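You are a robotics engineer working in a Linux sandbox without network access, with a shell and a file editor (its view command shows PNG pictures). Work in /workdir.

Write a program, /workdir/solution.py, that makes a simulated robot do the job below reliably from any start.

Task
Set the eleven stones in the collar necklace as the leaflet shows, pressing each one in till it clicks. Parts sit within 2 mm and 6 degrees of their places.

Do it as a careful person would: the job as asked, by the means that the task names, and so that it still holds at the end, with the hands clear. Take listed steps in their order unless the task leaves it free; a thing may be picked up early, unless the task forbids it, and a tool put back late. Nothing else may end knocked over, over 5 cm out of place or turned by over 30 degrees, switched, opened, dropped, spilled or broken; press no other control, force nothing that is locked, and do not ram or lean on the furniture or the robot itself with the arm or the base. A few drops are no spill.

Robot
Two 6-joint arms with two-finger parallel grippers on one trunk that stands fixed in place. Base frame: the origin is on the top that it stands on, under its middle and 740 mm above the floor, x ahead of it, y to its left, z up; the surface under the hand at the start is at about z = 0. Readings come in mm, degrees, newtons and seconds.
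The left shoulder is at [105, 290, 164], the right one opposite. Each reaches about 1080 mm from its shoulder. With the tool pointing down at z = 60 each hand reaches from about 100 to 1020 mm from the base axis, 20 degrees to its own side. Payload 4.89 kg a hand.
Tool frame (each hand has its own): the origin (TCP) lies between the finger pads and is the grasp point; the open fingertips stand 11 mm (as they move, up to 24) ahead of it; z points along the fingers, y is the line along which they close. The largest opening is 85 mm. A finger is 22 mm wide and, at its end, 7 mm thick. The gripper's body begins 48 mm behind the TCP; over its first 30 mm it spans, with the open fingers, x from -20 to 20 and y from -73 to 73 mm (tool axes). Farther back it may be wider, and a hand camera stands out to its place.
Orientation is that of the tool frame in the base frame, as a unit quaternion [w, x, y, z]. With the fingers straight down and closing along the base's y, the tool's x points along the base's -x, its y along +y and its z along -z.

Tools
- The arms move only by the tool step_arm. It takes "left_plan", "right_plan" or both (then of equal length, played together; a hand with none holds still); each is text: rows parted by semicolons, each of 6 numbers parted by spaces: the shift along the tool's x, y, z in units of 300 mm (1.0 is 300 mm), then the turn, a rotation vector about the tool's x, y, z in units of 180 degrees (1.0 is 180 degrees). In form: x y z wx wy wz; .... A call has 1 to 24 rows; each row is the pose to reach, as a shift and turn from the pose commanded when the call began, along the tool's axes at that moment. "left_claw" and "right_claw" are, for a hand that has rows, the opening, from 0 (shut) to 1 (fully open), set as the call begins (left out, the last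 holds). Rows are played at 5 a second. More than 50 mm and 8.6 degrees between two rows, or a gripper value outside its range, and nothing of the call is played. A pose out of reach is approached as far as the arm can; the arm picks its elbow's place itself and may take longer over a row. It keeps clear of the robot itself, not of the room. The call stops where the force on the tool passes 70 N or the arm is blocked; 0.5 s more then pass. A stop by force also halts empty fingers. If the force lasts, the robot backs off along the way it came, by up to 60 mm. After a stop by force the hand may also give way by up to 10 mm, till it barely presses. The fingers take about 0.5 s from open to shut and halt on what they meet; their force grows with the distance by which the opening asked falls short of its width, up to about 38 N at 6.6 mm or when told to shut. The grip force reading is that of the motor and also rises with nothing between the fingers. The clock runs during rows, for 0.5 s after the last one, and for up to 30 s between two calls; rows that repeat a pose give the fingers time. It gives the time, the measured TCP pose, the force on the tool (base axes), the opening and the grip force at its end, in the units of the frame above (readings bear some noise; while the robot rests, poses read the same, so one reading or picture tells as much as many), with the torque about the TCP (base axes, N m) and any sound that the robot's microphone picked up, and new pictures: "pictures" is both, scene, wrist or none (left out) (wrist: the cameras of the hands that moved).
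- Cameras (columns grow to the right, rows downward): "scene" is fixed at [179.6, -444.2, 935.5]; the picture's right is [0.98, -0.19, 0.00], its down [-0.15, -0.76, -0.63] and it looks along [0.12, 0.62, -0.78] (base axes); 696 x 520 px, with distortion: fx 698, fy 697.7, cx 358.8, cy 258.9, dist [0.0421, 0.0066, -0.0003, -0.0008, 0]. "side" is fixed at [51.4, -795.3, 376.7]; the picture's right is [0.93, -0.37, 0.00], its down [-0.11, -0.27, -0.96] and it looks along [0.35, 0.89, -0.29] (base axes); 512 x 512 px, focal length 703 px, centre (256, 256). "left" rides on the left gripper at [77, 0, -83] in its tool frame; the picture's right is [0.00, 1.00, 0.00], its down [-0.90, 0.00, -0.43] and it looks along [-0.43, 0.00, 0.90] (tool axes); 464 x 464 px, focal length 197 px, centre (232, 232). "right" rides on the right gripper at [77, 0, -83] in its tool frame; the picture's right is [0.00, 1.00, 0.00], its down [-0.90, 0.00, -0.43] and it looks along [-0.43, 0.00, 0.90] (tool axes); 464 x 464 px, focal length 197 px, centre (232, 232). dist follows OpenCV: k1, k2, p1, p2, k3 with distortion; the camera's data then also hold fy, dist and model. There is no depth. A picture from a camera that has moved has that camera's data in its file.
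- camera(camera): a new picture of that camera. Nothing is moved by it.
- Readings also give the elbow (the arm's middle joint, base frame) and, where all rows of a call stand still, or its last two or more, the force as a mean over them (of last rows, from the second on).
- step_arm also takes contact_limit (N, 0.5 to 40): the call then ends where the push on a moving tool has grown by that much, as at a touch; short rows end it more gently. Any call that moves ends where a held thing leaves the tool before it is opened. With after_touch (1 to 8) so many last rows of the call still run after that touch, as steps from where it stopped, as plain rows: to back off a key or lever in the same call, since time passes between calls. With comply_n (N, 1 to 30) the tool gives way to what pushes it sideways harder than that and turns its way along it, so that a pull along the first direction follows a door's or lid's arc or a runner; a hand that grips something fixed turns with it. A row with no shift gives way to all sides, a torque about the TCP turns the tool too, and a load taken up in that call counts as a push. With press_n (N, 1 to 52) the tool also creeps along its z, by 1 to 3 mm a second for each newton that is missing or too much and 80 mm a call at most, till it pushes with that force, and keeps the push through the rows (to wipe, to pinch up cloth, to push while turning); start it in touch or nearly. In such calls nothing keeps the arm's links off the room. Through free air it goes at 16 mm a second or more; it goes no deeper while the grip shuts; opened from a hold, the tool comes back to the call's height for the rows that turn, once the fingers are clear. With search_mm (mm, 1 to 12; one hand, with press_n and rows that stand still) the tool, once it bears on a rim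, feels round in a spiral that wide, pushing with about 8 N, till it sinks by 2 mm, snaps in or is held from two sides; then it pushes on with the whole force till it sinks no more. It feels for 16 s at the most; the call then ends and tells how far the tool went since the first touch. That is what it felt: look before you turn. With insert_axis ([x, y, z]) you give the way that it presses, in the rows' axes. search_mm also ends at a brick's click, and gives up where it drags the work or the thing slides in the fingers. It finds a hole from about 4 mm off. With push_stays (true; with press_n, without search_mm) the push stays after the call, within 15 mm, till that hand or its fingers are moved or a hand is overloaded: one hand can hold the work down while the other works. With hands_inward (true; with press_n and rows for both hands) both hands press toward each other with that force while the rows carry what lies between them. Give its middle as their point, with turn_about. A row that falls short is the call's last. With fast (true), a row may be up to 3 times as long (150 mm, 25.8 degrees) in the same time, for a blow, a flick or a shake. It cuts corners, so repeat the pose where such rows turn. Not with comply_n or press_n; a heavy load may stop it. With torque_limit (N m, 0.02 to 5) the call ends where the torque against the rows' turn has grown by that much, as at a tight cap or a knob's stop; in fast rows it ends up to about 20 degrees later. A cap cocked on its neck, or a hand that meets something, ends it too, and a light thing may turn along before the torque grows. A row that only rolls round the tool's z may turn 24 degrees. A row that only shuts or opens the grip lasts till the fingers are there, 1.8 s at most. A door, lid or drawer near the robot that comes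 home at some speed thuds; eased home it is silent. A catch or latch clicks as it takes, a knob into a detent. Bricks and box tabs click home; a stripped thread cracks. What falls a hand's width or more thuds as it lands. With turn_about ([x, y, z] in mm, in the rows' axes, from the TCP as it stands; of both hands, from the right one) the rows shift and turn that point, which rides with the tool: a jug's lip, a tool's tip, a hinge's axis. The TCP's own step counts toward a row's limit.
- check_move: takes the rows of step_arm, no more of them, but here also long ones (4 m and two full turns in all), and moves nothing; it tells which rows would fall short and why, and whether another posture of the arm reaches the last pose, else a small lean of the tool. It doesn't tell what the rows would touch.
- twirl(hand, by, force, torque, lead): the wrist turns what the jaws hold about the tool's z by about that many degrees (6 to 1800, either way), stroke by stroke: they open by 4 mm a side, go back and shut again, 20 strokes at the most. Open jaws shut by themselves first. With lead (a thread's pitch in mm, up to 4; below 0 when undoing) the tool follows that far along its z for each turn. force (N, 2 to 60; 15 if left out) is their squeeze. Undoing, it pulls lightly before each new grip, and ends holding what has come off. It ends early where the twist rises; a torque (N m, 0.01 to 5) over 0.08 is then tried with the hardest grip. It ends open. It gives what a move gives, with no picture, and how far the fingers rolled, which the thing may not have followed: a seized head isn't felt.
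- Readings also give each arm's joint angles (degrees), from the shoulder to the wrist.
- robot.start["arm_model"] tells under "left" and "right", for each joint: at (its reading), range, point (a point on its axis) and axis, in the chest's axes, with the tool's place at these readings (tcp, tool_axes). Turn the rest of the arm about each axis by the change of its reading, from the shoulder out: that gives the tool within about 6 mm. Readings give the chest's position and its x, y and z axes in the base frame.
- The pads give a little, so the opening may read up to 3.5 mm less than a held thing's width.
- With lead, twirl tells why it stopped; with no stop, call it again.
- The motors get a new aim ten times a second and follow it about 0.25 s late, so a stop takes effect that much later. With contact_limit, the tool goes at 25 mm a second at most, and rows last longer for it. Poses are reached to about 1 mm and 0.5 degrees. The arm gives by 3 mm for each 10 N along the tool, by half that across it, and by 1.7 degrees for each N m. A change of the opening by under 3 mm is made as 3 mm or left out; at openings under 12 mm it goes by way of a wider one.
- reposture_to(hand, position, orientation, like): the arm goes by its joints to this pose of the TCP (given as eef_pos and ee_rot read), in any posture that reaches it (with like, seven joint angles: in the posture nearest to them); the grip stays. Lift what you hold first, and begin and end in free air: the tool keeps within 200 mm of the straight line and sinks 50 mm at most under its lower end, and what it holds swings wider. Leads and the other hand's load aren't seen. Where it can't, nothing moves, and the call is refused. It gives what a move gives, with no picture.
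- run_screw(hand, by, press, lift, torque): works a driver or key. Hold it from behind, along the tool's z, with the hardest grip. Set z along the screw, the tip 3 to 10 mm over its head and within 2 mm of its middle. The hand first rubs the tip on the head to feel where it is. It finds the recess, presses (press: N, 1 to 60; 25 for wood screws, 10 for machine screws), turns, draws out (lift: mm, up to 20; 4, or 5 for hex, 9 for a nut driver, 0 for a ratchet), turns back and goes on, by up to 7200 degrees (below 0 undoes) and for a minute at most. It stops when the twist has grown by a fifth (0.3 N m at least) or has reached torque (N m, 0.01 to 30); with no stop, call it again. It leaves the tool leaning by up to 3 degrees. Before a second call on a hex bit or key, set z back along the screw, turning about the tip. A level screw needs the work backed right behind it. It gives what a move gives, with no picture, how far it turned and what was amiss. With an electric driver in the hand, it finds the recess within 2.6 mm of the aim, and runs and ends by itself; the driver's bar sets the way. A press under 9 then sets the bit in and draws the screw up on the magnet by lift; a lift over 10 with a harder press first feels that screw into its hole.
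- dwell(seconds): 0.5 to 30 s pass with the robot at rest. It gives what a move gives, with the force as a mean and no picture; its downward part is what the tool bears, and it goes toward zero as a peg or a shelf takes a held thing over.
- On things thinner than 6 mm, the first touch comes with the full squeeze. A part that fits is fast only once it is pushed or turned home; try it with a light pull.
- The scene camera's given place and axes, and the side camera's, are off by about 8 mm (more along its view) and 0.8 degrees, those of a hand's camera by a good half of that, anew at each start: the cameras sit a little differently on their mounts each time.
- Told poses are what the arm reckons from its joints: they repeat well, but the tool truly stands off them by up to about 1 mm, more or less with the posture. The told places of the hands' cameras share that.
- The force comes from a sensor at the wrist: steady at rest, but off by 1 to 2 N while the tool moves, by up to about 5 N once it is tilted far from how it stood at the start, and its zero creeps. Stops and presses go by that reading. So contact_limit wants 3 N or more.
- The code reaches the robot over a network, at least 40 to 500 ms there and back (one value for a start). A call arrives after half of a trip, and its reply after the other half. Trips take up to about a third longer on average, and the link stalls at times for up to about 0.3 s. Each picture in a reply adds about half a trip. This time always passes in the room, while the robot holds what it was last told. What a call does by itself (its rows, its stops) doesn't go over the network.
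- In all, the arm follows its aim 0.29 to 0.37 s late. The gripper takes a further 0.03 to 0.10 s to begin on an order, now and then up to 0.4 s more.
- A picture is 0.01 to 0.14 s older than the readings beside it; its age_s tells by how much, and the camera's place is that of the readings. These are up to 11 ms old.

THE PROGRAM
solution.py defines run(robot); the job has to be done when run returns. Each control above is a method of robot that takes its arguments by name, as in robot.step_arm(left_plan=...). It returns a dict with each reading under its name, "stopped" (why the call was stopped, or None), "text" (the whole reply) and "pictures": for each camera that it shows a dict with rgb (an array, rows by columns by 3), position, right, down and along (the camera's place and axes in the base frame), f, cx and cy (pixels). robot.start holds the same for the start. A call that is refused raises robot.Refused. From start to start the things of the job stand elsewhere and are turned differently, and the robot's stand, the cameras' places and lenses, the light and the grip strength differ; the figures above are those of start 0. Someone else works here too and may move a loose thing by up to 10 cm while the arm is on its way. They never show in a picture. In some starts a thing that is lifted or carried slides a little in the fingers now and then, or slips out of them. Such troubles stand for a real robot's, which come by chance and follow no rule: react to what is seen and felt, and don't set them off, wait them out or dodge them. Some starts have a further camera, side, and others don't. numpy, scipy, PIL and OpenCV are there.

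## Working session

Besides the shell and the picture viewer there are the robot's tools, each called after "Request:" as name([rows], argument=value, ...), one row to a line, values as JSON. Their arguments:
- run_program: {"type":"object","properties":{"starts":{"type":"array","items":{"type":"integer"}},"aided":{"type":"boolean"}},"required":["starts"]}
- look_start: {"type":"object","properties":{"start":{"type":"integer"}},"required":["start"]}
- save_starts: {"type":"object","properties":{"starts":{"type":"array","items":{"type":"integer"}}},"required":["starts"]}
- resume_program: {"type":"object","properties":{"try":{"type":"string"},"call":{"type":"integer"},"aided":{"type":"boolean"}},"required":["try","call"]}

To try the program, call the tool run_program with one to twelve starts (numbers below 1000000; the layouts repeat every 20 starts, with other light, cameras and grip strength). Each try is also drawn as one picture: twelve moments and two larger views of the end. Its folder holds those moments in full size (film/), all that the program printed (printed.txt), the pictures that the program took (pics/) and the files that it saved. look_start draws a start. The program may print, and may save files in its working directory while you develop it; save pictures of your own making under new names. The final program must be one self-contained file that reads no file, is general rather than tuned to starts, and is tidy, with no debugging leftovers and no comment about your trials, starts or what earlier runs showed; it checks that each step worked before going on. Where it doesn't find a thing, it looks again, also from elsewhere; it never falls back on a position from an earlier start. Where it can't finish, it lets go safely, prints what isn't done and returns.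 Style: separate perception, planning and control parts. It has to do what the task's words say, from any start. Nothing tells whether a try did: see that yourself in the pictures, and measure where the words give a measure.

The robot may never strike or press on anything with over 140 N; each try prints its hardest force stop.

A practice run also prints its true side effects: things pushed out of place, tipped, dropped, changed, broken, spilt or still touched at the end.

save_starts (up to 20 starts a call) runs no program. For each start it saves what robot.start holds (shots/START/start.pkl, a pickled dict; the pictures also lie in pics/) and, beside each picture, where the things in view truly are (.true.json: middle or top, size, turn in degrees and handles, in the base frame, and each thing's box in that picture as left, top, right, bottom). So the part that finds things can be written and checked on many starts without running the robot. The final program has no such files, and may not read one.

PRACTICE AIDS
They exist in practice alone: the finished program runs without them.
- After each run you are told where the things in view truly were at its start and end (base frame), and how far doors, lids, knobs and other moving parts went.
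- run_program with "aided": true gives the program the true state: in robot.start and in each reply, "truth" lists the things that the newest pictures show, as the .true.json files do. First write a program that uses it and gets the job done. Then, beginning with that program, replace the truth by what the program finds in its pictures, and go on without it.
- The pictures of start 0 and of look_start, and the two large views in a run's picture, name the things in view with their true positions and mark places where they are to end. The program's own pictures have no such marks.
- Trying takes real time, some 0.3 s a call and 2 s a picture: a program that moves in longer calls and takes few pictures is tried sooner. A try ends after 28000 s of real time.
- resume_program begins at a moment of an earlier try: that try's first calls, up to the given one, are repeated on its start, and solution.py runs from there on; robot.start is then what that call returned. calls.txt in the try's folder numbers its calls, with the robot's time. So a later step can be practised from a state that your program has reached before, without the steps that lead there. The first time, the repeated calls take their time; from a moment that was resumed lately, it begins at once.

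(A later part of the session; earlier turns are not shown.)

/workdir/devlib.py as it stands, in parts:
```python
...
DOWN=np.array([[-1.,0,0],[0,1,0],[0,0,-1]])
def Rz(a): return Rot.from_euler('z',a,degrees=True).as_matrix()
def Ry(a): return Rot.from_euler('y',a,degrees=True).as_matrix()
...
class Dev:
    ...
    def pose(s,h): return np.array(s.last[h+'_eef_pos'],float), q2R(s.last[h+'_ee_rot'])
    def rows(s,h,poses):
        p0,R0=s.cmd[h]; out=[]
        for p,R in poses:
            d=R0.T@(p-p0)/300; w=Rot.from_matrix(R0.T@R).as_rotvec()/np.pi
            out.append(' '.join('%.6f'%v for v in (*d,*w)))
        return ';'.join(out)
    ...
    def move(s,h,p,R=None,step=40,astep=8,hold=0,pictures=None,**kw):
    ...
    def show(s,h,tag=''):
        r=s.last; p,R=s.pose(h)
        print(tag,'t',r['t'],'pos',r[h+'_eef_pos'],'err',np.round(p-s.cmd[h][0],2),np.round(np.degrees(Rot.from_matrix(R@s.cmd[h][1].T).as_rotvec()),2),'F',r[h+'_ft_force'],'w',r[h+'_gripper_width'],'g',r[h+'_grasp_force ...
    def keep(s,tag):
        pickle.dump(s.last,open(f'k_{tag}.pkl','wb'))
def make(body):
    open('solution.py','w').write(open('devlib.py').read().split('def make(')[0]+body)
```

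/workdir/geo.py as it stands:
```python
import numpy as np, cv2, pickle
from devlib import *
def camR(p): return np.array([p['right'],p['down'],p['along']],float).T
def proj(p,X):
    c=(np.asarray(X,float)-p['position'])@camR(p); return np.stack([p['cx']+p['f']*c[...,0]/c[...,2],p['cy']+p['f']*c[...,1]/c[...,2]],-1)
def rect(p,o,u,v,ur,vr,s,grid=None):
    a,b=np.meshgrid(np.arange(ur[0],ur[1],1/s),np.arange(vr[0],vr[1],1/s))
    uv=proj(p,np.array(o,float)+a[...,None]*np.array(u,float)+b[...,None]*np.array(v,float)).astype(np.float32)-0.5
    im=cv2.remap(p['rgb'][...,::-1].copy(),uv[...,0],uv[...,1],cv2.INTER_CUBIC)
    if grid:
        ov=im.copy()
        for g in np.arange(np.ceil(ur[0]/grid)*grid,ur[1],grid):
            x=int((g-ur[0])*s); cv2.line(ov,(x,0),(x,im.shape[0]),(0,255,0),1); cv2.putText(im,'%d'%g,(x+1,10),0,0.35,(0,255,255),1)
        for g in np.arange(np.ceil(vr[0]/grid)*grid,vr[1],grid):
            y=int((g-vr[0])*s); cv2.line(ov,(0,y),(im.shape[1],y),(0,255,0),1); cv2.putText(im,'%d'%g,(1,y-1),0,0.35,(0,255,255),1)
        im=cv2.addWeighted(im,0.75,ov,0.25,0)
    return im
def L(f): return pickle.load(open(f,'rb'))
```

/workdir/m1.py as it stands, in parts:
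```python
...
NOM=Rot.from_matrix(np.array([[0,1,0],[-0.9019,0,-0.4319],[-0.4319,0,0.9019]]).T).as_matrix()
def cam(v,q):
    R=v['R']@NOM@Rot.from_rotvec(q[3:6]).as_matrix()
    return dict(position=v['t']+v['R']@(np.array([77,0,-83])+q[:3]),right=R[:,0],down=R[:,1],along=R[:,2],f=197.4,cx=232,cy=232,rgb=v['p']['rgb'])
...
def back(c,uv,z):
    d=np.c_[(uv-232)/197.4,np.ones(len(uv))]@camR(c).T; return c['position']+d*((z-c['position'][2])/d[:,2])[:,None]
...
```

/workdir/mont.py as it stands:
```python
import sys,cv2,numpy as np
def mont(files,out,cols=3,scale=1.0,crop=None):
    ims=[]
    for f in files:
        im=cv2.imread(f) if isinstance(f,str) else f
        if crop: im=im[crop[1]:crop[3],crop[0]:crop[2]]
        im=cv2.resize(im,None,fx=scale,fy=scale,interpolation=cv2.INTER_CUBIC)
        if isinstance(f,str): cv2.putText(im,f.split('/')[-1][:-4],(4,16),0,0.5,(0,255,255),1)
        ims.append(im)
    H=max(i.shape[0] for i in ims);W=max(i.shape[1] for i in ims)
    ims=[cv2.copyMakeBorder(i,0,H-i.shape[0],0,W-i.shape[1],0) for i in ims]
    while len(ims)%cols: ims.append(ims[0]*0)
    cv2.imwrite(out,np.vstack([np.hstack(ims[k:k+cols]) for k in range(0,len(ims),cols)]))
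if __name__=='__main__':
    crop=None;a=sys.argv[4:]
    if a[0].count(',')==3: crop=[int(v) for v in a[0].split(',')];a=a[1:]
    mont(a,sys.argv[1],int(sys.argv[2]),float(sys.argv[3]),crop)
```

Request:
run_program(starts=[0], aided=true)

```text
start 0: the program ran to its end; ended at 147 s after 76 calls; force stops 0; side effects: none; picture: runs/005_start0/film.png
truly, at the start (base frame, mm): carnelian stone middle [265.0, 20.0, 21.0], turned 11.0 degrees; turquoise stone middle [278.0, -15.0, 21.0], turned -178.0 degrees; turquoise stone middle [195.0, 271.0, 9.0], turned -21.0 degrees; moonstone stone middle [236.0, -64.0, 20.0], turned 11.0 degrees; moonstone stone middle [319.0, -274.0, 8.0], turned 91.0 degrees; lapis stone middle [221.0, -225.0, 8.0], turned -29.0 degrees; lapis stone middle [282.0, 316.0, 8.0], turned -173.0 degrees; amber stone middle [382.0, 136.0, 20.0], turned -43.0 degrees; amber stone middle [207.0, 31.0, 8.0], turned -136.0 degrees; jade stone middle [263.0, 79.0, 20.0], turned -47.0 degrees; jade stone middle [436.0, 242.0, 20.0], turned 29.0 degrees; collar necklace leaflet middle [630.0, 84.0, 133.0], turned -90.0 degrees; setting board middle [355.0, 35.0, 10.0], turned -90.0 degrees; collar necklace middle [357.0, 35.0, 16.0], turned -90.0 degrees
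truly, at the end (base frame, mm): carnelian stone middle [266.0, 21.0, 21.0], turned 11.0 degrees; turquoise stone middle [278.0, -15.0, 21.0], turned -178.0 degrees; turquoise stone middle [195.0, 271.0, 9.0], turned -21.0 degrees; moonstone stone middle [236.0, -64.0, 20.0], turned 11.0 degrees; moonstone stone middle [319.0, 97.0, 23.0], turned 130.0 degrees; lapis stone middle [341.0, -37.0, 22.0], turned -49.0 degrees; lapis stone middle [282.0, 316.0, 8.0], turned -173.0 degrees; amber stone middle [382.0, 136.0, 20.0], turned -43.0 degrees; amber stone middle [368.0, -42.0, 22.0], turned -135.0 degrees; jade stone middle [394.0, -38.0, 23.0], turned -25.0 degrees; jade stone middle [436.0, 242.0, 20.0], turned 29.0 degrees; setting board middle [355.0, 35.0, 10.0], turned -90.0 degrees; collar necklace middle [358.0, 36.0, 16.0], turned -92.0 degrees; collar necklace leaflet middle [630.0, 84.0, 133.0], turned -90.0 degrees
-0.14] F [0.5, 0.3, 0.8] w 17.6 g 37.6 stop None J [34.6, 13.3, 0.0, 122.8, 136.2, 89.8, 32.6]
touch t 102.5 pos [370.1, -42.4, 48.4] err [0. 0. 0.] [0. 0. 0.] F [0.2, -0.3, 0.9] w 17.6 g 37.6 stop stopped in row 8 (right hand): the force on the tool changed by as much as was asked; the commanded pose now lies on the row's line, as far along as the tool got J [34.6, 13.9, 0.0, 123.0, 136.9, 89.8, 32.6]
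      {'stopped in row 8 (right hand)': "the force on the tool changed by as much as was asked; the commanded pose now lies on the row's line, as far along as the tool got"} []
press t 105.4 pos [370.8, -42.9, 44.1] err [0. 0. 0.] [0. 0. 0.] F [-4.8, -9.0, 31.3] w 17.6 g 37.6 stop None J [34.7, 14.4, 0.0, 123.3, 137.8, 90.1, 32.7]
      {'left_mean force': [-0.06, -0.01, -0.23], 'right_mean force': [-3.84, -7.83, 25.29], 'heard': 'snap'} []
   truth [371.0, -43.0, 22.0] 0 [14.0, 30.0]
open t 108.1 pos [369.8, -41.7, 35.7] err [-1.   1.2 -8.4] [ 0.   -0.11 -0.14] F [-0.4, -1.2, 5.7] w 27.5 g 0.0 stop None J [34.8, 15.4, 0.0, 123.6, 139.1, 90.1, 32.8]
   truth [371.0, -43.0, 22.0] 0 [14.0, 30.0]
shut t 116.8 pos [262.6, 80.1, 36.1] err [-0.4  1.1 -6.4] [ 0.23 -0.11  0.11] F [-1.2, -0.1, 10.9] w 15.7 g 37.4 stop None J [53.5, 20.8, 0.0, 115.5, 136.4, 90.0, 53.4]
above t 121.6 pos [392.3, -36.8, 42.2] err [ -0.7    0.95 -10.8 ] [0.11 0.02 0.2 ] F [0.6, 0.1, 0.6] w 15.7 g 37.9 stop None J [33.7, 16.7, 0.0, 120.4, 137.0, 89.9, 12.4]
touch t 123.1 pos [392.3, -36.8, 42.2] err [0. 0. 0.] [0. 0. 0.] F [0.2, 0.1, 0.8] w 15.7 g 37.7 stop stopped in row 3 (right hand): the force on the tool changed by as much as was asked; the commanded pose now lies on the row's line, as far along as the tool got J [33.7, 16.7, 0.0, 120.4, 137.0, 89.9, 12.4]
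      {'stopped in row 3 (right hand)': "the force on the tool changed by as much as was asked; the commanded pose now lies on the row's line, as far along as the tool got"} []
search t 140.5 pos [393.7, -39.7, 42.1] err [0. 0. 0.] [0. 0. 0.] F [-0.8, 2.2, 8.1] w 15.7 g 37.7 stop None J [33.1, 16.5, 0.0, 120.8, 137.4, 89.5, 12.2]
      {'left_mean force': [-0.09, 0.02, -0.25], 'right_mean force': [0.15, -0.63, 8.36], 'the right tool went since the first touch': [1.2, -2.7, -0.2]} []
   truth [395.0, -39.0, 26.0] 1 [18.0, 34.0]
open t 142.8 pos [393.7, -40.6, 39.4] err [ 0.  -0.9 -2.7] [0.07 0.25 0.31] F [0.2, 0.3, 0.4] w 26.5 g 0.1 stop None J [33.2, 16.8, 0.0, 120.7, 137.4, 89.9, 11.8]
   truth [394.0, -38.0, 23.0] 0 [15.0, 31.0]
```

```bash
cd /workdir; sed 's/ J \[.*//' runs/005_start0/printed.txt | grep -v '^ *{} \[\]' | cut -c1-300
```

```text
touch85 t 10.1 pos [380.3, -330.0, 10.9] err [0. 0. 0.] [0. 0. 0.] F [0.3, -0.5, 1.6] w 85.1 g 0.1 stop stopped in row 17 (right hand): the force on the tool changed by as much as was asked; the commanded pose now lies on the row's line, as far along as the tool got
      {'stopped in row 17 (right hand)': "the force on the tool changed by as much as was asked; the commanded pose now lies on the row's line, as far along as the tool got"} []
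touch55 t 15.0 pos [379.6, -329.8, 20.0] err [0. 0. 0.] [0. 0. 0.] F [-0.2, -0.1, 1.0] w 55.3 g 0.1 stop stopped in row 13 (right hand): the force on the tool changed by as much as was asked; the commanded pose now lies on the row's line, as far along as the tool got
touch40 t 19.7 pos [380.2, -329.8, 22.5] err [0. 0. 0.] [0. 0. 0.] F [0.1, -0.2, 1.1] w 40.0 g 0.0 stop stopped in row 11 (right hand): the force on the tool changed by as much as was asked; the commanded pose now lies on the row's line, as far along as the tool got
touch25 t 24.3 pos [380.5, -329.8, 23.9] err [0. 0. 0.] [0. 0. 0.] F [0.5, 0.1, 1.1] w 24.8 g 0.0 stop stopped in row 11 (right hand): the force on the tool changed by as much as was asked; the commanded pose now lies on the row's line, as far along as the tool got
touch0 t 28.8 pos [379.6, -330.7, 23.8] err [0. 0. 0.] [0. 0. 0.] F [0.0, -0.2, 1.1] w 0.0 g 31.1 stop stopped in row 10 (right hand): the force on the tool changed by as much as was asked; the commanded pose now lies on the row's line, as far along as the tool got
shut t 35.6 pos [318.2, -273.4, 30.9] err [-0.8  0.6  0.4] [ 0.   -0.11  0.  ] F [0.2, -0.1, 0.9] w 22.0 g 37.8 stop None
above t 41.3 pos [315.9, 94.8, 53.2] err [-0.7   0.15  0.2 ] [-0.03 -0.25 -0.24] F [0.1, -0.2, 0.6] w 22.0 g 37.9 stop None
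z50 t 42.7 pos [316.0, 95.1, 50.0] err [-0.6   0.45  0.  ] [-0.03 -0.25 -0.24] F [0.1, 0.3, 0.6] w 22.0 g 38.7 stop None
      {'left_mean force': [-0.14, 0.05, 0.0], 'right_mean force': [0.24, 0.11, 0.38]} []
z48 t 44.2 pos [315.9, 95.0, 48.1] err [-0.7   0.35  0.1 ] [-0.03 -0.25 -0.24] F [0.4, 0.1, 0.6] w 22.0 g 37.6 stop None
      {'left_mean force': [-0.14, 0.09, 0.0], 'right_mean force': [0.48, 0.11, 0.7]} []
z47 t 45.7 pos [316.2, 94.8, 47.0] err [-0.4   0.15  0.  ] [-0.03 -0.25 -0.24] F [0.4, 0.1, 0.4] w 22.0 g 37.9 stop None
      {'left_mean force': [-0.18, 0.07, 0.02], 'right_mean force': [0.38, -0.07, 0.55]} []
z46 t 47.1 pos [316.2, 94.9, 46.0] err [-0.4   0.25  0.  ] [-0.03 -0.25 -0.24] F [0.1, -0.2, 0.9] w 22.0 g 37.8 stop None
      {'left_mean force': [-0.18, 0.07, 0.0], 'right_mean force': [0.39, -0.19, 0.89]} []
z45 t 48.6 pos [316.3, 94.9, 45.9] err [-0.3   0.25  0.9 ] [-0.03 -0.25 -0.24] F [0.5, -0.3, 3.3] w 22.0 g 37.6 stop None
      {'left_mean force': [-0.16, 0.08, 0.0], 'right_mean force': [0.19, -0.36, 3.22]} []
z44 t 50.1 pos [316.4, 95.0, 45.9] err [-0.2   0.35  1.9 ] [-0.03 -0.25 -0.24] F [0.0, -0.5, 5.5] w 22.0 g 37.8 stop None
      {'left_mean force': [-0.2, 0.09, -0.03], 'right_mean force': [-0.16, -0.9, 5.83]} []
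z43 t 51.6 pos [316.4, 95.0, 45.8] err [-0.2   0.35  2.8 ] [-0.03 -0.25 -0.24] F [-1.3, -1.6, 8.5] w 22.0 g 37.3 stop None
      {'left_mean force': [-0.24, 0.08, 0.02], 'right_mean force': [-0.97, -1.63, 8.39]} []
z42 t 53.0 pos [316.4, 95.0, 45.8] err [-0.2   0.35  3.8 ] [-0.03 -0.25 -0.24] F [-1.5, -2.3, 10.8] w 22.0 g 38.0 stop None
      {'left_mean force': [-0.21, 0.08, 0.0], 'right_mean force': [-1.42, -2.34, 10.82]} []
z41 t 54.5 pos [316.5, 95.0, 45.7] err [-0.1   0.35  4.7 ] [-0.03 -0.25 -0.24] F [-1.8, -2.9, 13.2] w 22.0 g 38.0 stop None
      {'left_mean force': [-0.21, 0.1, 0.0], 'right_mean force': [-1.84, -2.93, 13.22]} []
z40 t 56.0 pos [316.5, 95.1, 45.7] err [-0.1   0.45  5.7 ] [-0.1  -0.4  -0.24] F [-2.2, -3.5, 15.9] w 22.0 g 37.8 stop None
      {'left_mean force': [-0.2, 0.08, 0.02], 'right_mean force': [-2.2, -3.44, 15.15]} []
z39 t 57.4 pos [316.6, 95.1, 45.7] err [0.   0.45 6.7 ] [-0.1  -0.4  -0.24] F [-2.1, -3.7, 15.7] w 22.0 g 37.8 stop None
      {'left_mean force': [-0.2, 0.12, -0.01], 'right_mean force': [-2.21, -3.49, 15.68]} []
z38 t 58.9 pos [316.6, 95.1, 45.6] err [0.   0.45 7.6 ] [-0.03 -0.25 -0.24] F [-2.5, -4.3, 17.8] w 22.0 g 37.5 stop None
      {'left_mean force': [-0.21, 0.15, -0.02], 'right_mean force': [-2.63, -4.17, 18.12]} []
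z37 t 60.4 pos [316.6, 94.7, 44.8] err [0.   0.05 7.8 ] [-0.1  -0.4  -0.24] F [-3.2, -5.1, 18.5] w 22.0 g 37.4 stop None
      {'left_mean force': [-0.25, 0.13, -0.02], 'right_mean force': [-3.21, -5.08, 18.5], 'heard': 'snap'} []
z36 t 61.9 pos [316.6, 94.7, 44.8] err [0.   0.05 8.8 ] [-0.1  -0.4  -0.24] F [-3.1, -4.9, 20.5] w 22.0 g 37.9 stop None
      {'left_mean force': [-0.21, 0.14, -0.1], 'right_mean force': [-3.27, -4.82, 20.49]} []
   truth [317.0, 95.0, 23.0] 0 [14.0, 31.0]
open t 63.8 pos [316.7, 94.7, 44.7] err [ 0.1   0.05 -0.3 ] [ 0.11  0.04 -0.13] F [0.3, -0.2, 0.1] w 30.4 g 0.2 stop None
   truth [317.0, 95.0, 23.0] 0 [14.0, 31.0]
shut t 73.3 pos [221.1, -224.7, 30.1] err [ 0.1  0.3 -0.4] [ 0.   -0.11  0.11] F [0.1, -0.4, 1.0] w 19.6 g 38.0 stop None
above t 78.2 pos [343.8, -37.5, 52.9] err [-0.3  -0.15 -0.1 ] [-0.13 -0.09  0.02] F [0.3, 0.0, 1.0] w 19.6 g 37.9 stop None
search t 85.3 pos [343.3, -40.5, 44.0] err [0. 0. 0.] [0. 0. 0.] F [0.2, 0.9, 2.1] w 19.6 g 37.6 stop stopped in row 3 (right hand): it sank and bears again, or is held from two sides; the commanded pose is now the measured one
      {'left_mean force': [-0.15, -0.03, -0.22], 'right_mean force': [-0.85, -0.49, 8.25], 'the right tool went since the first touch': [-0.1, -2.8, -1.2], 'heard': 'snap', 'stopped in row 3 (right hand)': 'it sank and bears again, or is held from two sides; the commanded pose is now the measured on
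   truth [343.0, -40.0, 22.0] 0 [14.0, 31.0]
open t 87.2 pos [343.3, -40.4, 44.0] err [0.  0.1 0. ] [0.36 0.06 0.13] F [0.3, 0.5, 0.6] w 29.5 g 0.0 stop None
   truth [343.0, -40.0, 22.0] 0 [14.0, 31.0]
shut t 95.5 pos [207.0, 30.6, 30.7] err [ 0.  -0.4  0.2] [ 0.23  0.   -0.23] F [0.2, 0.0, 1.1] w 17.6 g 38.0 stop None
above t 100.1 pos [370.1, -42.6, 53.4] err [-0.05 -0.75  0.4 ] [ 0.23  0.   -0.14] F [0.5, 0.3, 0.8] w 17.6 g 37.6 stop None
touch t 102.5 pos [370.1, -42.4, 48.4] err [0. 0. 0.] [0. 0. 0.] F [0.2, -0.3, 0.9] w 17.6 g 37.6 stop stopped in row 8 (right hand): the force on the tool changed by as much as was asked; the commanded pose now lies on the row's line, as far along as the tool got
      {'stopped in row 8 (right hand)': "the force on the tool changed by as much as was asked; the commanded pose now lies on the row's line, as far along as the tool got"} []
press t 105.4 pos [370.8, -42.9, 44.1] err [0. 0. 0.] [0. 0. 0.] F [-4.8, -9.0, 31.3] w 17.6 g 37.6 stop None
      {'left_mean force': [-0.06, -0.01, -0.23], 'right_mean force': [-3.84, -7.83, 25.29], 'heard': 'snap'} []
   truth [371.0, -43.0, 22.0] 0 [14.0, 30.0]
open t 108.1 pos [369.8, -41.7, 35.7] err [-1.   1.2 -8.4] [ 0.   -0.11 -0.14] F [-0.4, -1.2, 5.7] w 27.5 g 0.0 stop None
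   truth [371.0, -43.0, 22.0] 0 [14.0, 30.0]
shut t 116.8 pos [262.6, 80.1, 36.1] err [-0.4  1.1 -6.4] [ 0.23 -0.11  0.11] F [-1.2, -0.1, 10.9] w 15.7 g 37.4 stop None
above t 121.6 pos [392.3, -36.8, 42.2] err [ -0.7    0.95 -10.8 ] [0.11 0.02 0.2 ] F [0.6, 0.1, 0.6] w 15.7 g 37.9 stop None
touch t 123.1 pos [392.3, -36.8, 42.2] err [0. 0. 0.] [0. 0. 0.] F [0.2, 0.1, 0.8] w 15.7 g 37.7 stop stopped in row 3 (right hand): the force on the tool changed by as much as was asked; the commanded pose now lies on the row's line, as far along as the tool got
      {'stopped in row 3 (right hand)': "the force on the tool changed by as much as was asked; the commanded pose now lies on the row's line, as far along as the tool got"} []
search t 140.5 pos [393.7, -39.7, 42.1] err [0. 0. 0.] [0. 0. 0.] F [-0.8, 2.2, 8.1] w 15.7 g 37.7 stop None
      {'left_mean force': [-0.09, 0.02, -0.25], 'right_mean force': [0.15, -0.63, 8.36], 'the right tool went since the first touch': [1.2, -2.7, -0.2]} []
   truth [395.0, -39.0, 26.0] 1 [18.0, 34.0]
open t 142.8 pos [393.7, -40.6, 39.4] err [ 0.  -0.9 -2.7] [0.07 0.25 0.31] F [0.2, 0.3, 0.4] w 26.5 g 0.1 stop None
   truth [394.0, -38.0, 23.0] 0 [15.0, 31.0]
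```

Request:
save_starts(starts=[20,21,37,57])

```text
shots/20: start.pkl, pics/000_scene.true.json, pics/000_right.true.json, pics/000_left.true.json, pics/000_side.true.json
shots/21: start.pkl, pics/000_scene.true.json, pics/000_right.true.json, pics/000_left.true.json, pics/000_side.true.json
shots/37: start.pkl, pics/000_scene.true.json, pics/000_right.true.json, pics/000_left.true.json, pics/000_side.true.json
shots/57: start.pkl, pics/000_scene.true.json, pics/000_right.true.json, pics/000_left.true.json, pics/000_side.true.json
```

```bash
cd /workdir && cat > e4.py <<'EOF'
def run(robot):
    d=Dev(robot); h='right'
    d.move('left',[380,400,300],DOWN)
    d.move(h,[400,-96,300],DOWN)
    d.move(h,[350,-200,120],DOWN)
    def chk(p,R,tag):
        p=np.array(p,float); r=robot.check_move(right_plan=d.rows(h,[(p+[0,0,70],R),(p,R)]))
        print(tag,p,{k:v for k,v in r.items() if k not in('text','pictures','truth')})
    for p in ([204,-300,30],[189,-287,30],[195,271,30],[139,-57,30],[411,341,30]):
        for yaw in (0,90,-100):
            chk(p,Rz(yaw)@DOWN,'yaw%d'%yaw)
    for az in (0,45):
      for t in (15,30,45):
        chk([204,-300,30],Rz(az)@Ry(t)@DOWN,'az%d tilt%d'%(az,t))
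        chk([204,-300,30],Rz(az)@Ry(t)@Rz(-180+30)@DOWN,'az%d tilt%d flip'%(az,t))
    d.move(h,[300,0,200],Ry(25)@DOWN,hold=2,pictures='wrist'); d.keep('a')
    d.move(h,[300,-120,200],Ry(35)@DOWN,hold=2,pictures='wrist'); d.keep('b')
    d.move(h,[400,150,300],Rz(60)@Ry(-20)@DOWN,hold=2,pictures='wrist'); d.keep('c')
    d.move('left',[380,400,300],Rz(0)@DOWN,hold=2,pictures='wrist'); d.keep('d')
EOF
python3 -c "import devlib;devlib.make(open('e4.py').read())"; python3 -c "
import pickle,json,glob
for s in list(range(22))+[37,57]:
    try: st=pickle.load(open(f'shots/{s}/start.pkl','rb'))
    except: continue
    m=st['arm_model']; print(s,m['left']['point'][0],m['right']['point'][0],st['chest position'],list(st['pictures']),end=' ')
    print([e['centre'] for e in json.load(open(f'shots/{s}/pics/000_scene.true.json'))['things'][:2]])
" | tail -8
```

```text
15 [60.0, 420.0, 0.0] [60.0, -420.0, 0.0] [-0.1, 0.1, 163.9] ['scene', 'right', 'left', 'side'] [[321.0, -76.0, 21.0], [448.0, -61.0, 21.0]]
16 [60.0, 420.0, 0.0] [60.0, -420.0, 0.0] [-0.0, 0.0, 164.0] ['scene', 'right', 'left', 'side'] [[301.0, 205.0, 9.0], [255.0, -165.0, 21.0]]
18 [60.0, 420.0, 0.0] [60.0, -420.0, 0.0] [0.1, -0.0, 163.7] ['scene', 'right', 'left', 'side'] [[394.0, 212.0, 9.0], [405.0, -336.0, 9.0]]
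19 [60.0, 420.0, 0.0] [60.0, -420.0, 0.0] [-0.2, -0.0, 163.9] ['scene', 'right', 'left', 'side'] [[197.0, 60.0, 9.0], [400.0, -376.0, 9.0]]
20 [60.0, 420.0, 0.0] [60.0, -420.0, 0.0] [-0.1, 0.2, 164.0] ['scene', 'right', 'left', 'side'] [[265.0, 20.0, 21.0], [278.0, -15.0, 21.0]]
21 [60.0, 420.0, 0.0] [60.0, -420.0, 0.0] [0.1, 0.2, 164.1] ['scene', 'right', 'left', 'side'] [[356.0, 207.0, 9.0], [247.0, -339.0, 9.0]]
37 [60.0, 420.0, 0.0] [60.0, -420.0, 0.0] [0.1, 0.1, 163.9] ['scene', 'right', 'left', 'side'] [[414.0, 249.0, 9.0], [409.0, -358.0, 9.0]]
57 [60.0, 420.0, 0.0] [60.0, -420.0, 0.0] [0.1, -0.1, 164.1] ['scene', 'right', 'left', 'side'] [[414.0, 249.0, 9.0], [409.0, -358.0, 9.0]]
```

Request:
run_program(starts=[0])

```text
start 0: the program ran to its end; ended at 23 s after 34 calls; force stops 0; side effects: none; picture: runs/007_start0/film.png
truly, at the start (base frame, mm): carnelian stone middle [265.0, 20.0, 21.0], turned 11.0 degrees; turquoise stone middle [278.0, -15.0, 21.0], turned -178.0 degrees; turquoise stone middle [195.0, 271.0, 9.0], turned -21.0 degrees; moonstone stone middle [236.0, -64.0, 20.0], turned 11.0 degrees; moonstone stone middle [319.0, -274.0, 8.0], turned 91.0 degrees; lapis stone middle [221.0, -225.0, 8.0], turned -29.0 degrees; lapis stone middle [282.0, 316.0, 8.0], turned -173.0 degrees; amber stone middle [382.0, 136.0, 20.0], turned -43.0 degrees; amber stone middle [207.0, 31.0, 8.0], turned -136.0 degrees; jade stone middle [263.0, 79.0, 20.0], turned -47.0 degrees; jade stone middle [436.0, 242.0, 20.0], turned 29.0 degrees; collar necklace leaflet middle [630.0, 84.0, 133.0], turned -90.0 degrees; setting board middle [355.0, 35.0, 10.0], turned -90.0 degrees; collar necklace middle [357.0, 35.0, 16.0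], turned -90.0 degrees
truly, at the end (base frame, mm): carnelian stone middle [265.0, 20.0, 21.0], turned 11.0 degrees; turquoise stone middle [278.0, -15.0, 21.0], turned -178.0 degrees; turquoise stone middle [195.0, 271.0, 9.0], turned -21.0 degrees; moonstone stone middle [236.0, -64.0, 20.0], turned 11.0 degrees; moonstone stone middle [319.0, -274.0, 8.0], turned 91.0 degrees; lapis stone middle [221.0, -225.0, 8.0], turned -29.0 degrees; lapis stone middle [282.0, 316.0, 8.0], turned -173.0 degrees; amber stone middle [382.0, 136.0, 20.0], turned -43.0 degrees; amber stone middle [207.0, 31.0, 8.0], turned -136.0 degrees; jade stone middle [263.0, 79.0, 20.0], turned -47.0 degrees; jade stone middle [436.0, 242.0, 20.0], turned 29.0 degrees; collar necklace middle [357.0, 35.0, 16.0], turned -90.0 degrees; collar necklace leaflet middle [630.0, 84.0, 133.0], turned -90.0 degrees; setting board middle [355.0, 35.0, 10.0], turned -90.0 degrees
e from here)'}
yaw-100 [195. 271.  30.] {'stopped': None, 'right hand would fall short': 'row 1, 2 (row 1: the arm would meet the other arm; short by 66.0 mm and 13.0 degrees; no clear posture reaches the last pose from here)'}
yaw0 [139. -57.  30.] {'stopped': None, 'every row is in reach': ''}
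yaw90 [139. -57.  30.] {'stopped': None, 'every row is in reach': ''}
yaw-100 [139. -57.  30.] {'stopped': None, 'every row is in reach': ''}
yaw0 [411. 341.  30.] {'stopped': None, 'right hand would fall short': 'row 1, 2 (row 1: the arm would meet the other arm; short by 56.0 mm and 0.0 degrees; no clear posture reaches the last pose from here; it does with the tool turned by [11.0, 11.0, 0.0] degrees about the base axes)'}
yaw90 [411. 341.  30.] {'stopped': None, 'right hand would fall short': 'row 1, 2 (row 1: the arm would meet the other arm; short by 56.0 mm and 9.0 degrees; no clear posture reaches the last pose from here; it does with the tool turned by [11.0, 11.0, 0.0] degrees about the base axes)'}
yaw-100 [411. 341.  30.] {'stopped': None, 'right hand would fall short': 'row 1, 2 (row 1: the arm would meet the other arm; short by 57.0 mm and 10.0 degrees; no clear posture reaches the last pose from here; it does with the tool turned by [3.0, 15.0, 0.0] degrees about the base axes)'}
az0 tilt15 [ 204. -300.   30.] {'stopped': None, 'right hand would fall short': "row 1, 2 (row 1: the arm would meet the robot's body; short by 4.0 mm and 0.0 degrees; no clear posture reaches the last pose from here; it does with the tool turned by [-14.0, 0.0, 4.0] degrees about the base axes)"}
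az0 tilt15 flip [ 204. -300.   30.] {'stopped': None, 'every row is in reach': ''}
az0 tilt30 [ 204. -300.   30.] {'stopped': None, 'every row is in reach': ''}
az0 tilt30 flip [ 204. -300.   30.] {'stopped': None, 'every row is in reach': ''}
az0 tilt45 [ 204. -300.   30.] {'stopped': None, 'every row is in reach': ''}
az0 tilt45 flip [ 204. -300.   30.] {'stopped': None, 'every row is in reach': ''}
az45 tilt15 [ 204. -300.   30.] {'stopped': None, 'every row is in reach': ''}
az45 tilt15 flip [ 204. -300.   30.] {'stopped': None, 'every row is in reach': ''}
az45 tilt30 [ 204. -300.   30.] {'stopped': None, 'every row is in reach': ''}
az45 tilt30 flip [ 204. -300.   30.] {'stopped': None, 'every row is in reach': ''}
az45 tilt45 [ 204. -300.   30.] {'stopped': None, 'every row is in reach': ''}
az45 tilt45 flip [ 204. -300.   30.] {'stopped': None, 'every row is in reach': ''}
```

```bash
cd /workdir && head -9 runs/007_start0/printed.txt | cut -c1-330; P=runs/007_start0/pics; python3 mont.py tmp/a.png 4 1 $(ls $P/*_right.png $P/*_left.png | grep -v 000); python3 -c "
import json
for e in json.load(open('shots/37/pics/000_scene.true.json'))['things']: print(*[v for k,v in e.items() if k!='box'])" | sed 's/\.0//g'
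```

```text
yaw0 [ 204. -300.   30.] {'stopped': None, 'right hand would fall short': "row 1, 2 (row 1: the arm would meet the robot's body; short by 32.0 mm and 0.0 degrees; no clear posture reaches the last pose from here; it does with the tool turned by [-11.0, 11.0, 0.0] degrees about the base axes)"}
yaw90 [ 204. -300.   30.] {'stopped': None, 'right hand would fall short': "row 1, 2 (row 1: the arm would meet the robot's body; short by 25.0 mm and 12.0 degrees; no clear posture reaches the last pose from here; it does with the tool turned by [-11.0, -11.0, 0.0] degrees about the base axes)"}
yaw-100 [ 204. -300.   30.] {'stopped': None, 'right hand would fall short': "row 1, 2 (row 1: the arm would meet the robot's body; short by 24.0 mm and 13.0 degrees; no clear posture reaches the last pose from here; it does with the tool turned by [-12.0, -9.0, 0.0] degrees about the base axes)"}
yaw0 [ 189. -287.   30.] {'stopped': None, 'right hand would fall short': "row 1, 2 (row 1: the arm would meet the robot's body; short by 36.0 mm and 0.0 degrees; no clear posture reaches the last pose from here; it does with the tool turned by [-30.0, 0.0, 0.0] degrees about the base axes)"}
yaw90 [ 189. -287.   30.] {'stopped': None, 'right hand would fall short': "row 1, 2 (row 1: the arm would meet the robot's body; short by 27.0 mm and 13.0 degrees; no clear posture reaches the last pose from here; it does with the tool turned by [-11.0, -11.0, 0.0] degrees about the base axes)"}
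yaw-100 [ 189. -287.   30.] {'stopped': None, 'right hand would fall short': "row 1, 2 (row 1: the arm would meet the robot's body; short by 27.0 mm and 14.0 degrees; no clear posture reaches the last pose from here; it does with the tool turned by [-12.0, -9.0, 0.0] degrees about the base axes)"}
yaw0 [195. 271.  30.] {'stopped': None, 'right hand would fall short': 'row 1, 2 (row 1: the arm would meet the other arm; short by 84.0 mm and 0.0 degrees; no clear posture reaches the last pose from here)'}
yaw90 [195. 271.  30.] {'stopped': None, 'right hand would fall short': 'row 1, 2 (row 1: the arm would meet the other arm; short by 85.0 mm and 15.0 degrees; no clear posture reaches the last pose from here)'}
yaw-100 [195. 271.  30.] {'stopped': None, 'right hand would fall short': 'row 1, 2 (row 1: the arm would meet the other arm; short by 66.0 mm and 13.0 degrees; no clear posture reaches the last pose from here)'}
carnelian stone [414, 249, 9] [28, 28, 18] -55 0 [0, 18]
turquoise stone [409, -358, 9] [24, 24, 17] 35 0 [0, 17]
turquoise stone [222, -31, 9] [24, 24, 17] -94 0 [0, 17]
moonstone stone [434, -224, 21] [22, 22, 17] -151 25 [7, 34]
moonstone stone [366, -167, 20] [22, 22, 17] 56 0 [12, 29]
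lapis stone [221, -243, 8] [20, 20, 16] 119 0 [0, 16]
lapis stone [241, 203, 8] [20, 20, 16] 7 0 [0, 16]
amber stone [320, 205, 9] [18, 18, 16] -180 90 [-1, 19]
amber stone [277, -87, 22] [18, 18, 16] 22 0 [14, 30]
jade stone [288, -370, 8] [16, 16, 16] 75 0 [0, 16]
jade stone [219, -91, 8] [16, 16, 16] -9 0 [0, 16]
collar necklace leaflet [610, -3, 133] [420, 193, 265] -95 0 [0, 265]
setting board [355, -65, 10] [510, 240, 19] -90 0 [0, 19]
collar necklace [357, -65, 16] [180, 172, 8] -90 0 [12, 20]
```

View /workdir/tmp/a.png

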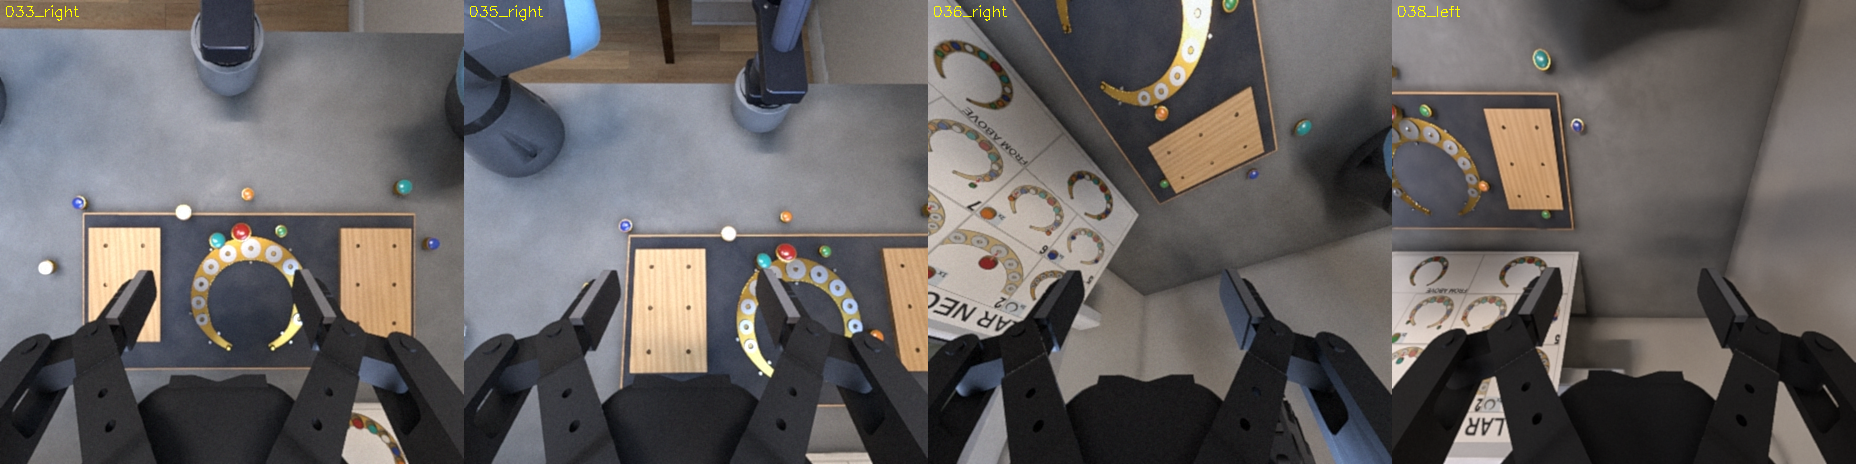

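```bash
cd /workdir && cat > m2.py <<'EOF'
from m1 import *
def getcam(f,h='right'):
    r=L(f); p=r['pictures'][h]; R=Rot.from_matrix(camR(p)).as_matrix()@NOM.T
    return cam(dict(p=p,R=R,t=np.array(r[h+'_eef_pos'])),q)
A=getcam('runs/003_start0/k_b.pkl'); B=getcam('runs/003_start0/k_c.pkl')
def tri(obs):
    M=0;b=0
    for c,uv in obs:
        d=camR(c)@np.r_[(np.array(uv)-232)/197.4,1]; d/=np.linalg.norm(d); P=np.eye(3)-np.outer(d,d); M=M+P;b=b+P@c['position']
    return np.linalg.solve(M,b).round(1)
for a,b in [((182,323),(958,265)),((727,319),(1798,263)),((456,441),(1379,450)),((324,551),None),((531,629),(1467,666)),((472,687),(1400,719)),((318,688),(1235,720))]:
    if b: print(tri([(A,(a[0]/2,a[1]/2)),(B,((b[0]-928)/2,b[1]/2))]))
c=getcam('runs/007_start0/k_a.pkl'); c2=getcam('runs/007_start0/k_b.pkl')
print('post',tri([(c,(226,36)),(c2,(777-464,104))]), back(c,np.array([[226,95.],[200,60]]),0))
c=getcam('runs/007_start0/k_c.pkl'); print('wall',back(c,np.array([[1143-928,295.],[1380-928,233]]),0))
EOF
python3 m2.py; python3 -c "
from geo import *
for s in (6,2,1):
    st=L(f'shots/{s}/start.pkl'); p=st['pictures']['scene']
    im=rect(p,[0,0,0],[0,-1,0],[-1,0,0],(-700,1000),(-850,100),0.4,100); cv2.imwrite(f'tmp/w{s}.png',im)
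"; python3 mont.py tmp/a.png 3 1 tmp/w6.png tmp/w2.png tmp/w1.png
```

```text
[ 535.8 -128.2    3.7]
[530.7 291.2   7.2]
[582.5  83.5  85.7]
[645.5 134.6 199.6]
[662.8  94.7 230.7]
[663.3  -6.1 230.7]
post [58.6 -1.4 88.8] [[ 48.35606495  -2.43932557   0.        ]
 [ -6.43730308 -43.50123559   0.        ]]
wall [[741.40528866 629.12500239   0.        ]
 [ 32.58971262 656.59601263   0.        ]]
```

View /workdir/tmp/a.png

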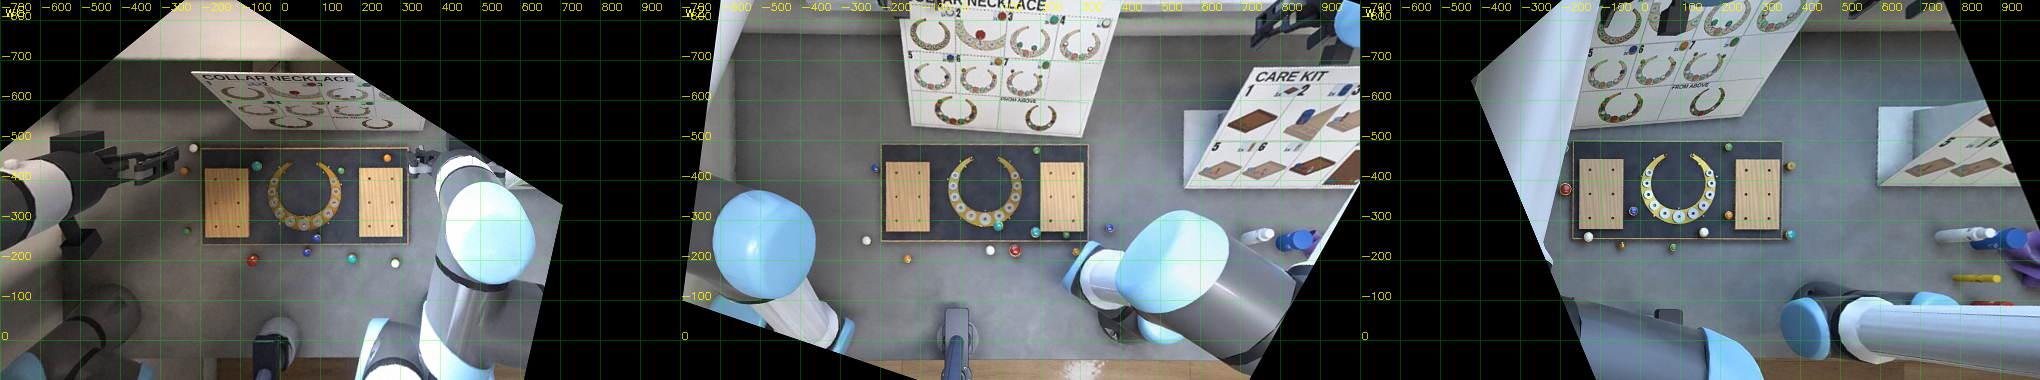

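```bash
cd /workdir && mkdir -p src && cat > src/00_head.py <<'EOF'
"""Set the eleven stones in the collar necklace, in the order of its leaflet.

Perception  finds the board, leaflet, collar and stones with the hand cameras,
            which it first calibrates on the holes of the board's two rests.
Planning    chooses views, grasps, regrasps and routes that keep clear of all that.
Control     carries them out, and checks each step by force, width, sound and sight.

Lengths are in mm, angles in degrees and forces in N, all in the robot's base frame.
"""
from dataclasses import dataclass, field, replace
from itertools import product

import cv2
import numpy as np
from scipy import ndimage, optimize
from scipy.spatial.transform import Rotation

# ======================================================================================
# The kit and the robot
# ======================================================================================


@dataclass(frozen=True)
class Kind:
    """A sort of stone: a gem in a round gold cup, with a stud under the cup."""
    name: str
    radius: float
    seat: tuple  # its seat on the collar's left half, from the board's middle
    colour: tuple

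    @property
    def gem_radius(self):
        return self.radius - 1.2

    @property
    def gem_height(self):
        return 0.2 * self.radius + 2.6

    @property
    def seats(self):
        x, y = self.seat
        return [(x, y), (x, -y)] if y else [(x, y)]


# In the order of the leaflet's steps: from the middle of the collar to its ends.
KINDS = (
    Kind("carnelian", 14.0, (-66.05, 0.0), (175, 40, 45)),
    Kind("turquoise", 12.0, (-58.15, 34.2), (50, 160, 160)),
    Kind("moonstone", 11.0, (-38.7, 59.4), (225, 225, 230)),
    Kind("lapis", 10.0, (-12.7, 74.1), (55, 75, 185)),
    Kind("amber", 9.0, (14.85, 78.1), (215, 120, 35)),
    Kind("jade", 8.0, (40.2, 73.0), (65, 155, 75)),
)
CUP_HALF = 4.0  # a stone's place is the middle of its cup
STUD_LENGTH, STUD_RADIUS = 3.8, 2.4

BOARD_HALF, BOARD_TOP = (120.0, 255.0), 12.0
REST_MIDDLES, REST_HALF, REST_TOP = ((-12.0, 187.5), (-12.0, -187.5)), (84.0, 53.0), 19.0
REST_HOLES = np.array([(x, y) for y in (-215.0, -160.0, 160.0, 215.0) for x in (-70.0, -12.0, 46.0)])
PINS = ((-45, 0), (-64, 59), (-64, -59), (31, 89.5), (31, -89.5), (61, 47), (61, -47), (74, 60), (74, -60))
PIN_RADIUS, PIN_TOP = 2.4, 19.0
PLATE_TOP, SEAT_TOP, SEAT_BRIM = 14.5, 18.2, 0.7
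LEAFLET_HALF, LEAFLET_TOP, LEAFLET_LEAN = 210.0, 265.0, 30.0

SIDE = {"left": 1, "right": -1}
FULL_OPENING = 85.0
PAD_HALF, PAD_THICKNESS = 11.0, 7.0
ARM_GIVE = 0.37  # mm for each N along the tool
CAMERA_PLACE = np.array([77.0, 0.0, -83.0])
CAMERA_AXES = Rotation.from_matrix([[0, -0.9019, -0.4319], [1, 0, 0], [0, -0.4319, 0.9019]]).as_matrix()
UP = np.array([0.0, 0.0, 1.0])
TOOL_DOWN = np.diag([-1.0, 1.0, -1.0])


def fingertip(opening):
    """How far the fingertips stand ahead of the TCP at this opening."""
    return np.sqrt(57.15 ** 2 - (opening / 2 - 5.8) ** 2) - 32.8


# ======================================================================================
# Geometry
# ======================================================================================


def unit(v):
    return v / np.maximum(np.linalg.norm(v, axis=-1, keepdims=True), 1e-9)


def dot(a, b):
    return np.sum(a * b, axis=-1)


def angle_between(a, b):
    return np.degrees(np.arccos(np.clip(dot(unit(a), unit(b)), -1, 1)))


def turn(axis, degrees):
    """Rotation matrices about unit axes; both arguments may be batches."""
    vector = np.asarray(axis, float) * np.radians(degrees)[..., None]
    return Rotation.from_rotvec(vector.reshape(-1, 3)).as_matrix().reshape(vector.shape + (3,))


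def swing(a, b):
    """The smallest rotations that take the directions a to the directions b."""
    return turn(unit(np.cross(a, b)), angle_between(a, b))


def apply(rotation, v):
    return np.einsum("...ij,...j->...i", rotation, v)


def transposed(rotation):
    return np.swapaxes(rotation, -1, -2)


def rotation_size(rotation):
    return np.degrees(np.arccos(np.clip((np.einsum("...ii->...", rotation) - 1) / 2, -1, 1)))


def heading(degrees):
    a = np.radians(degrees)
    return np.stack([np.cos(a), np.sin(a), np.zeros_like(a)], axis=-1)


def tool_turned(yaw, pitch=0.0):
    """The tool pointing down, pitched about its closing line and then yawed."""
    return turn(UP, yaw) @ turn([0, 1, 0], pitch) @ TOOL_DOWN


@dataclass
class Pose:
    """A place and an orientation, or a batch of them."""
    p: np.ndarray
    R: np.ndarray

    def __getitem__(self, index):
        return Pose(self.p[index], self.R[index])

    def shifted(self, by):
        return Pose(self.p + by, self.R)

    def to_base(self, local):
        return self.p + apply(self.R, np.asarray(local, float))

    def to_local(self, point):
        return apply(transposed(self.R), point - self.p)

    @staticmethod
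    def flat(x, y, yaw, z=0.0):
        return Pose(np.array([x, y, z], float), turn(UP, yaw))

    @staticmethod
    def batch(poses):
        return Pose(np.array([q.p for q in poses]), np.array([q.R for q in poses]))

    @property
    def yaw(self):
        return np.degrees(np.arctan2(self.R[1, 0], self.R[0, 0]))


def at_height(xy, z):
    xy = np.asarray(xy, float)
    return np.concatenate([xy[..., :2], np.broadcast_to(z, xy.shape[:-1])[..., None]], axis=-1)


@dataclass(eq=False)
class Stone:
    kind: Kind
    centre: np.ndarray
    axis: np.ndarray  # from the stud to the gem
    score: float = 0.0
    is_set: bool = False
    failures: int = 0

    @property
    def tilt(self):
        return float(angle_between(self.axis, UP))


@dataclass
class Scene:
    """What is known of the things on the table."""
    board: Pose = None
    collar: Pose = None
    leaflet: Pose = None  # the middle of its lower edge, with x pointing to its back
    stones: list = field(default_factory=list)

    def seat(self, local):
        return self.collar.to_base(at_height(local, SEAT_TOP))


EOF
cat > tmp/kin.py <<'EOF'
@dataclass
class Posture:
    """Where an arm's joints lie for a batch of tool poses."""
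    bend: np.ndarray
    roll: np.ndarray
    base: np.ndarray
    shoulder: np.ndarray
    elbow: np.ndarray
    forearm_end: np.ndarray
    wrist_bend: np.ndarray
    wrist: np.ndarray
    q: np.ndarray = None


def posture(hand, pose):
    """Inverse kinematics of the arm with its elbow up."""
    mirror = np.array([1.0, -SIDE[hand], 1.0])
    axes = mirror[:, None] * pose.R * mirror
    base = np.array([60.0, -420.0, 164.0])
    wrist = pose.p * mirror - 242.0 * axes[..., 2] - base
    radial = np.sqrt(np.maximum(wrist[..., 0] ** 2 + wrist[..., 1] ** 2 - 133.0 ** 2, 1.0))
    swivel = np.degrees(np.arctan2(wrist[..., 1], wrist[..., 0]) - np.arctan2(133.0, radial))
    out, across = heading(swivel), heading(swivel + 90)
    link = unit(np.cross(axes[..., 2], across))
    wrist_bend = wrist - 100.0 * link
    r, h = dot(wrist_bend, out), wrist_bend[..., 2]
    bend = np.arccos(np.clip((r * r + h * h - 425.0 ** 2 - 392.0 ** 2) / (2 * 425.0 * 392.0), -1, 1))
    lean = np.arctan2(r, h) - np.arctan2(392.0 * np.sin(bend), 425.0 + 392.0 * np.cos(bend))
    elbow = 425.0 * (np.sin(lean)[..., None] * out + np.cos(lean)[..., None] * UP)
    roll = np.degrees(np.arctan2(dot(link, axes[..., 1]), -dot(link, axes[..., 0])))
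    points = (0 * out, 138.0 * across, elbow + 70.0 * across, wrist_bend - 126.0 * across, wrist_bend, wrist)
    P= Posture(np.degrees(bend), roll, *((v + base) * mirror for v in points))
    P.q=np.stack([swivel,np.degrees(lean),np.degrees(bend),np.degrees(lean+bend+np.arctan2(link[...,2],dot(link,out))),angle_between(axes[...,2],across),roll],-1)
    return P
EOF
cat > e5.py <<'EOF'
def run(robot):
    d=Dev(robot); h='right'; rng=np.random.default_rng(0)
    d.move('left',[420,290,400],DOWN)
    d.move(h,[400,-96,300],DOWN)
    d.move(h,[350,-200,120],DOWN); d.show(h)
    out=[]
    for i in range(420):
        if i<260:
            a=np.radians(rng.uniform(10,75)); r=rng.uniform(170,270); p=np.array([60+r*np.cos(a),-420+r*np.sin(a),rng.uniform(20,110)])
        elif i<330: p=np.array([rng.uniform(110,220),rng.uniform(-150,100),rng.uniform(20,110)])
        else: p=np.array([rng.uniform(200,480),rng.uniform(100,330),rng.uniform(20,110)])
        az=rng.uniform(0,360); t=rng.choice([0,rng.uniform(0,55),rng.uniform(0,55)]); yaw=rng.uniform(-120,170)
        R=Rz(az)@Ry(t)@Rz(-az)@Rz(yaw)@DOWN
        mid=np.array([380,-150,p[2]+20]) 
        r=robot.check_move(right_plan=d.rows(h,[(mid,Rz(yaw)@DOWN),(mid,R),(p,R)]))
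        out.append((p,R,r['text']))
    pickle.dump(out,open('chk.pkl','wb'))
EOF
python3 -c "import devlib;devlib.make(open('e5.py').read())"
```

```text
(no output)
```

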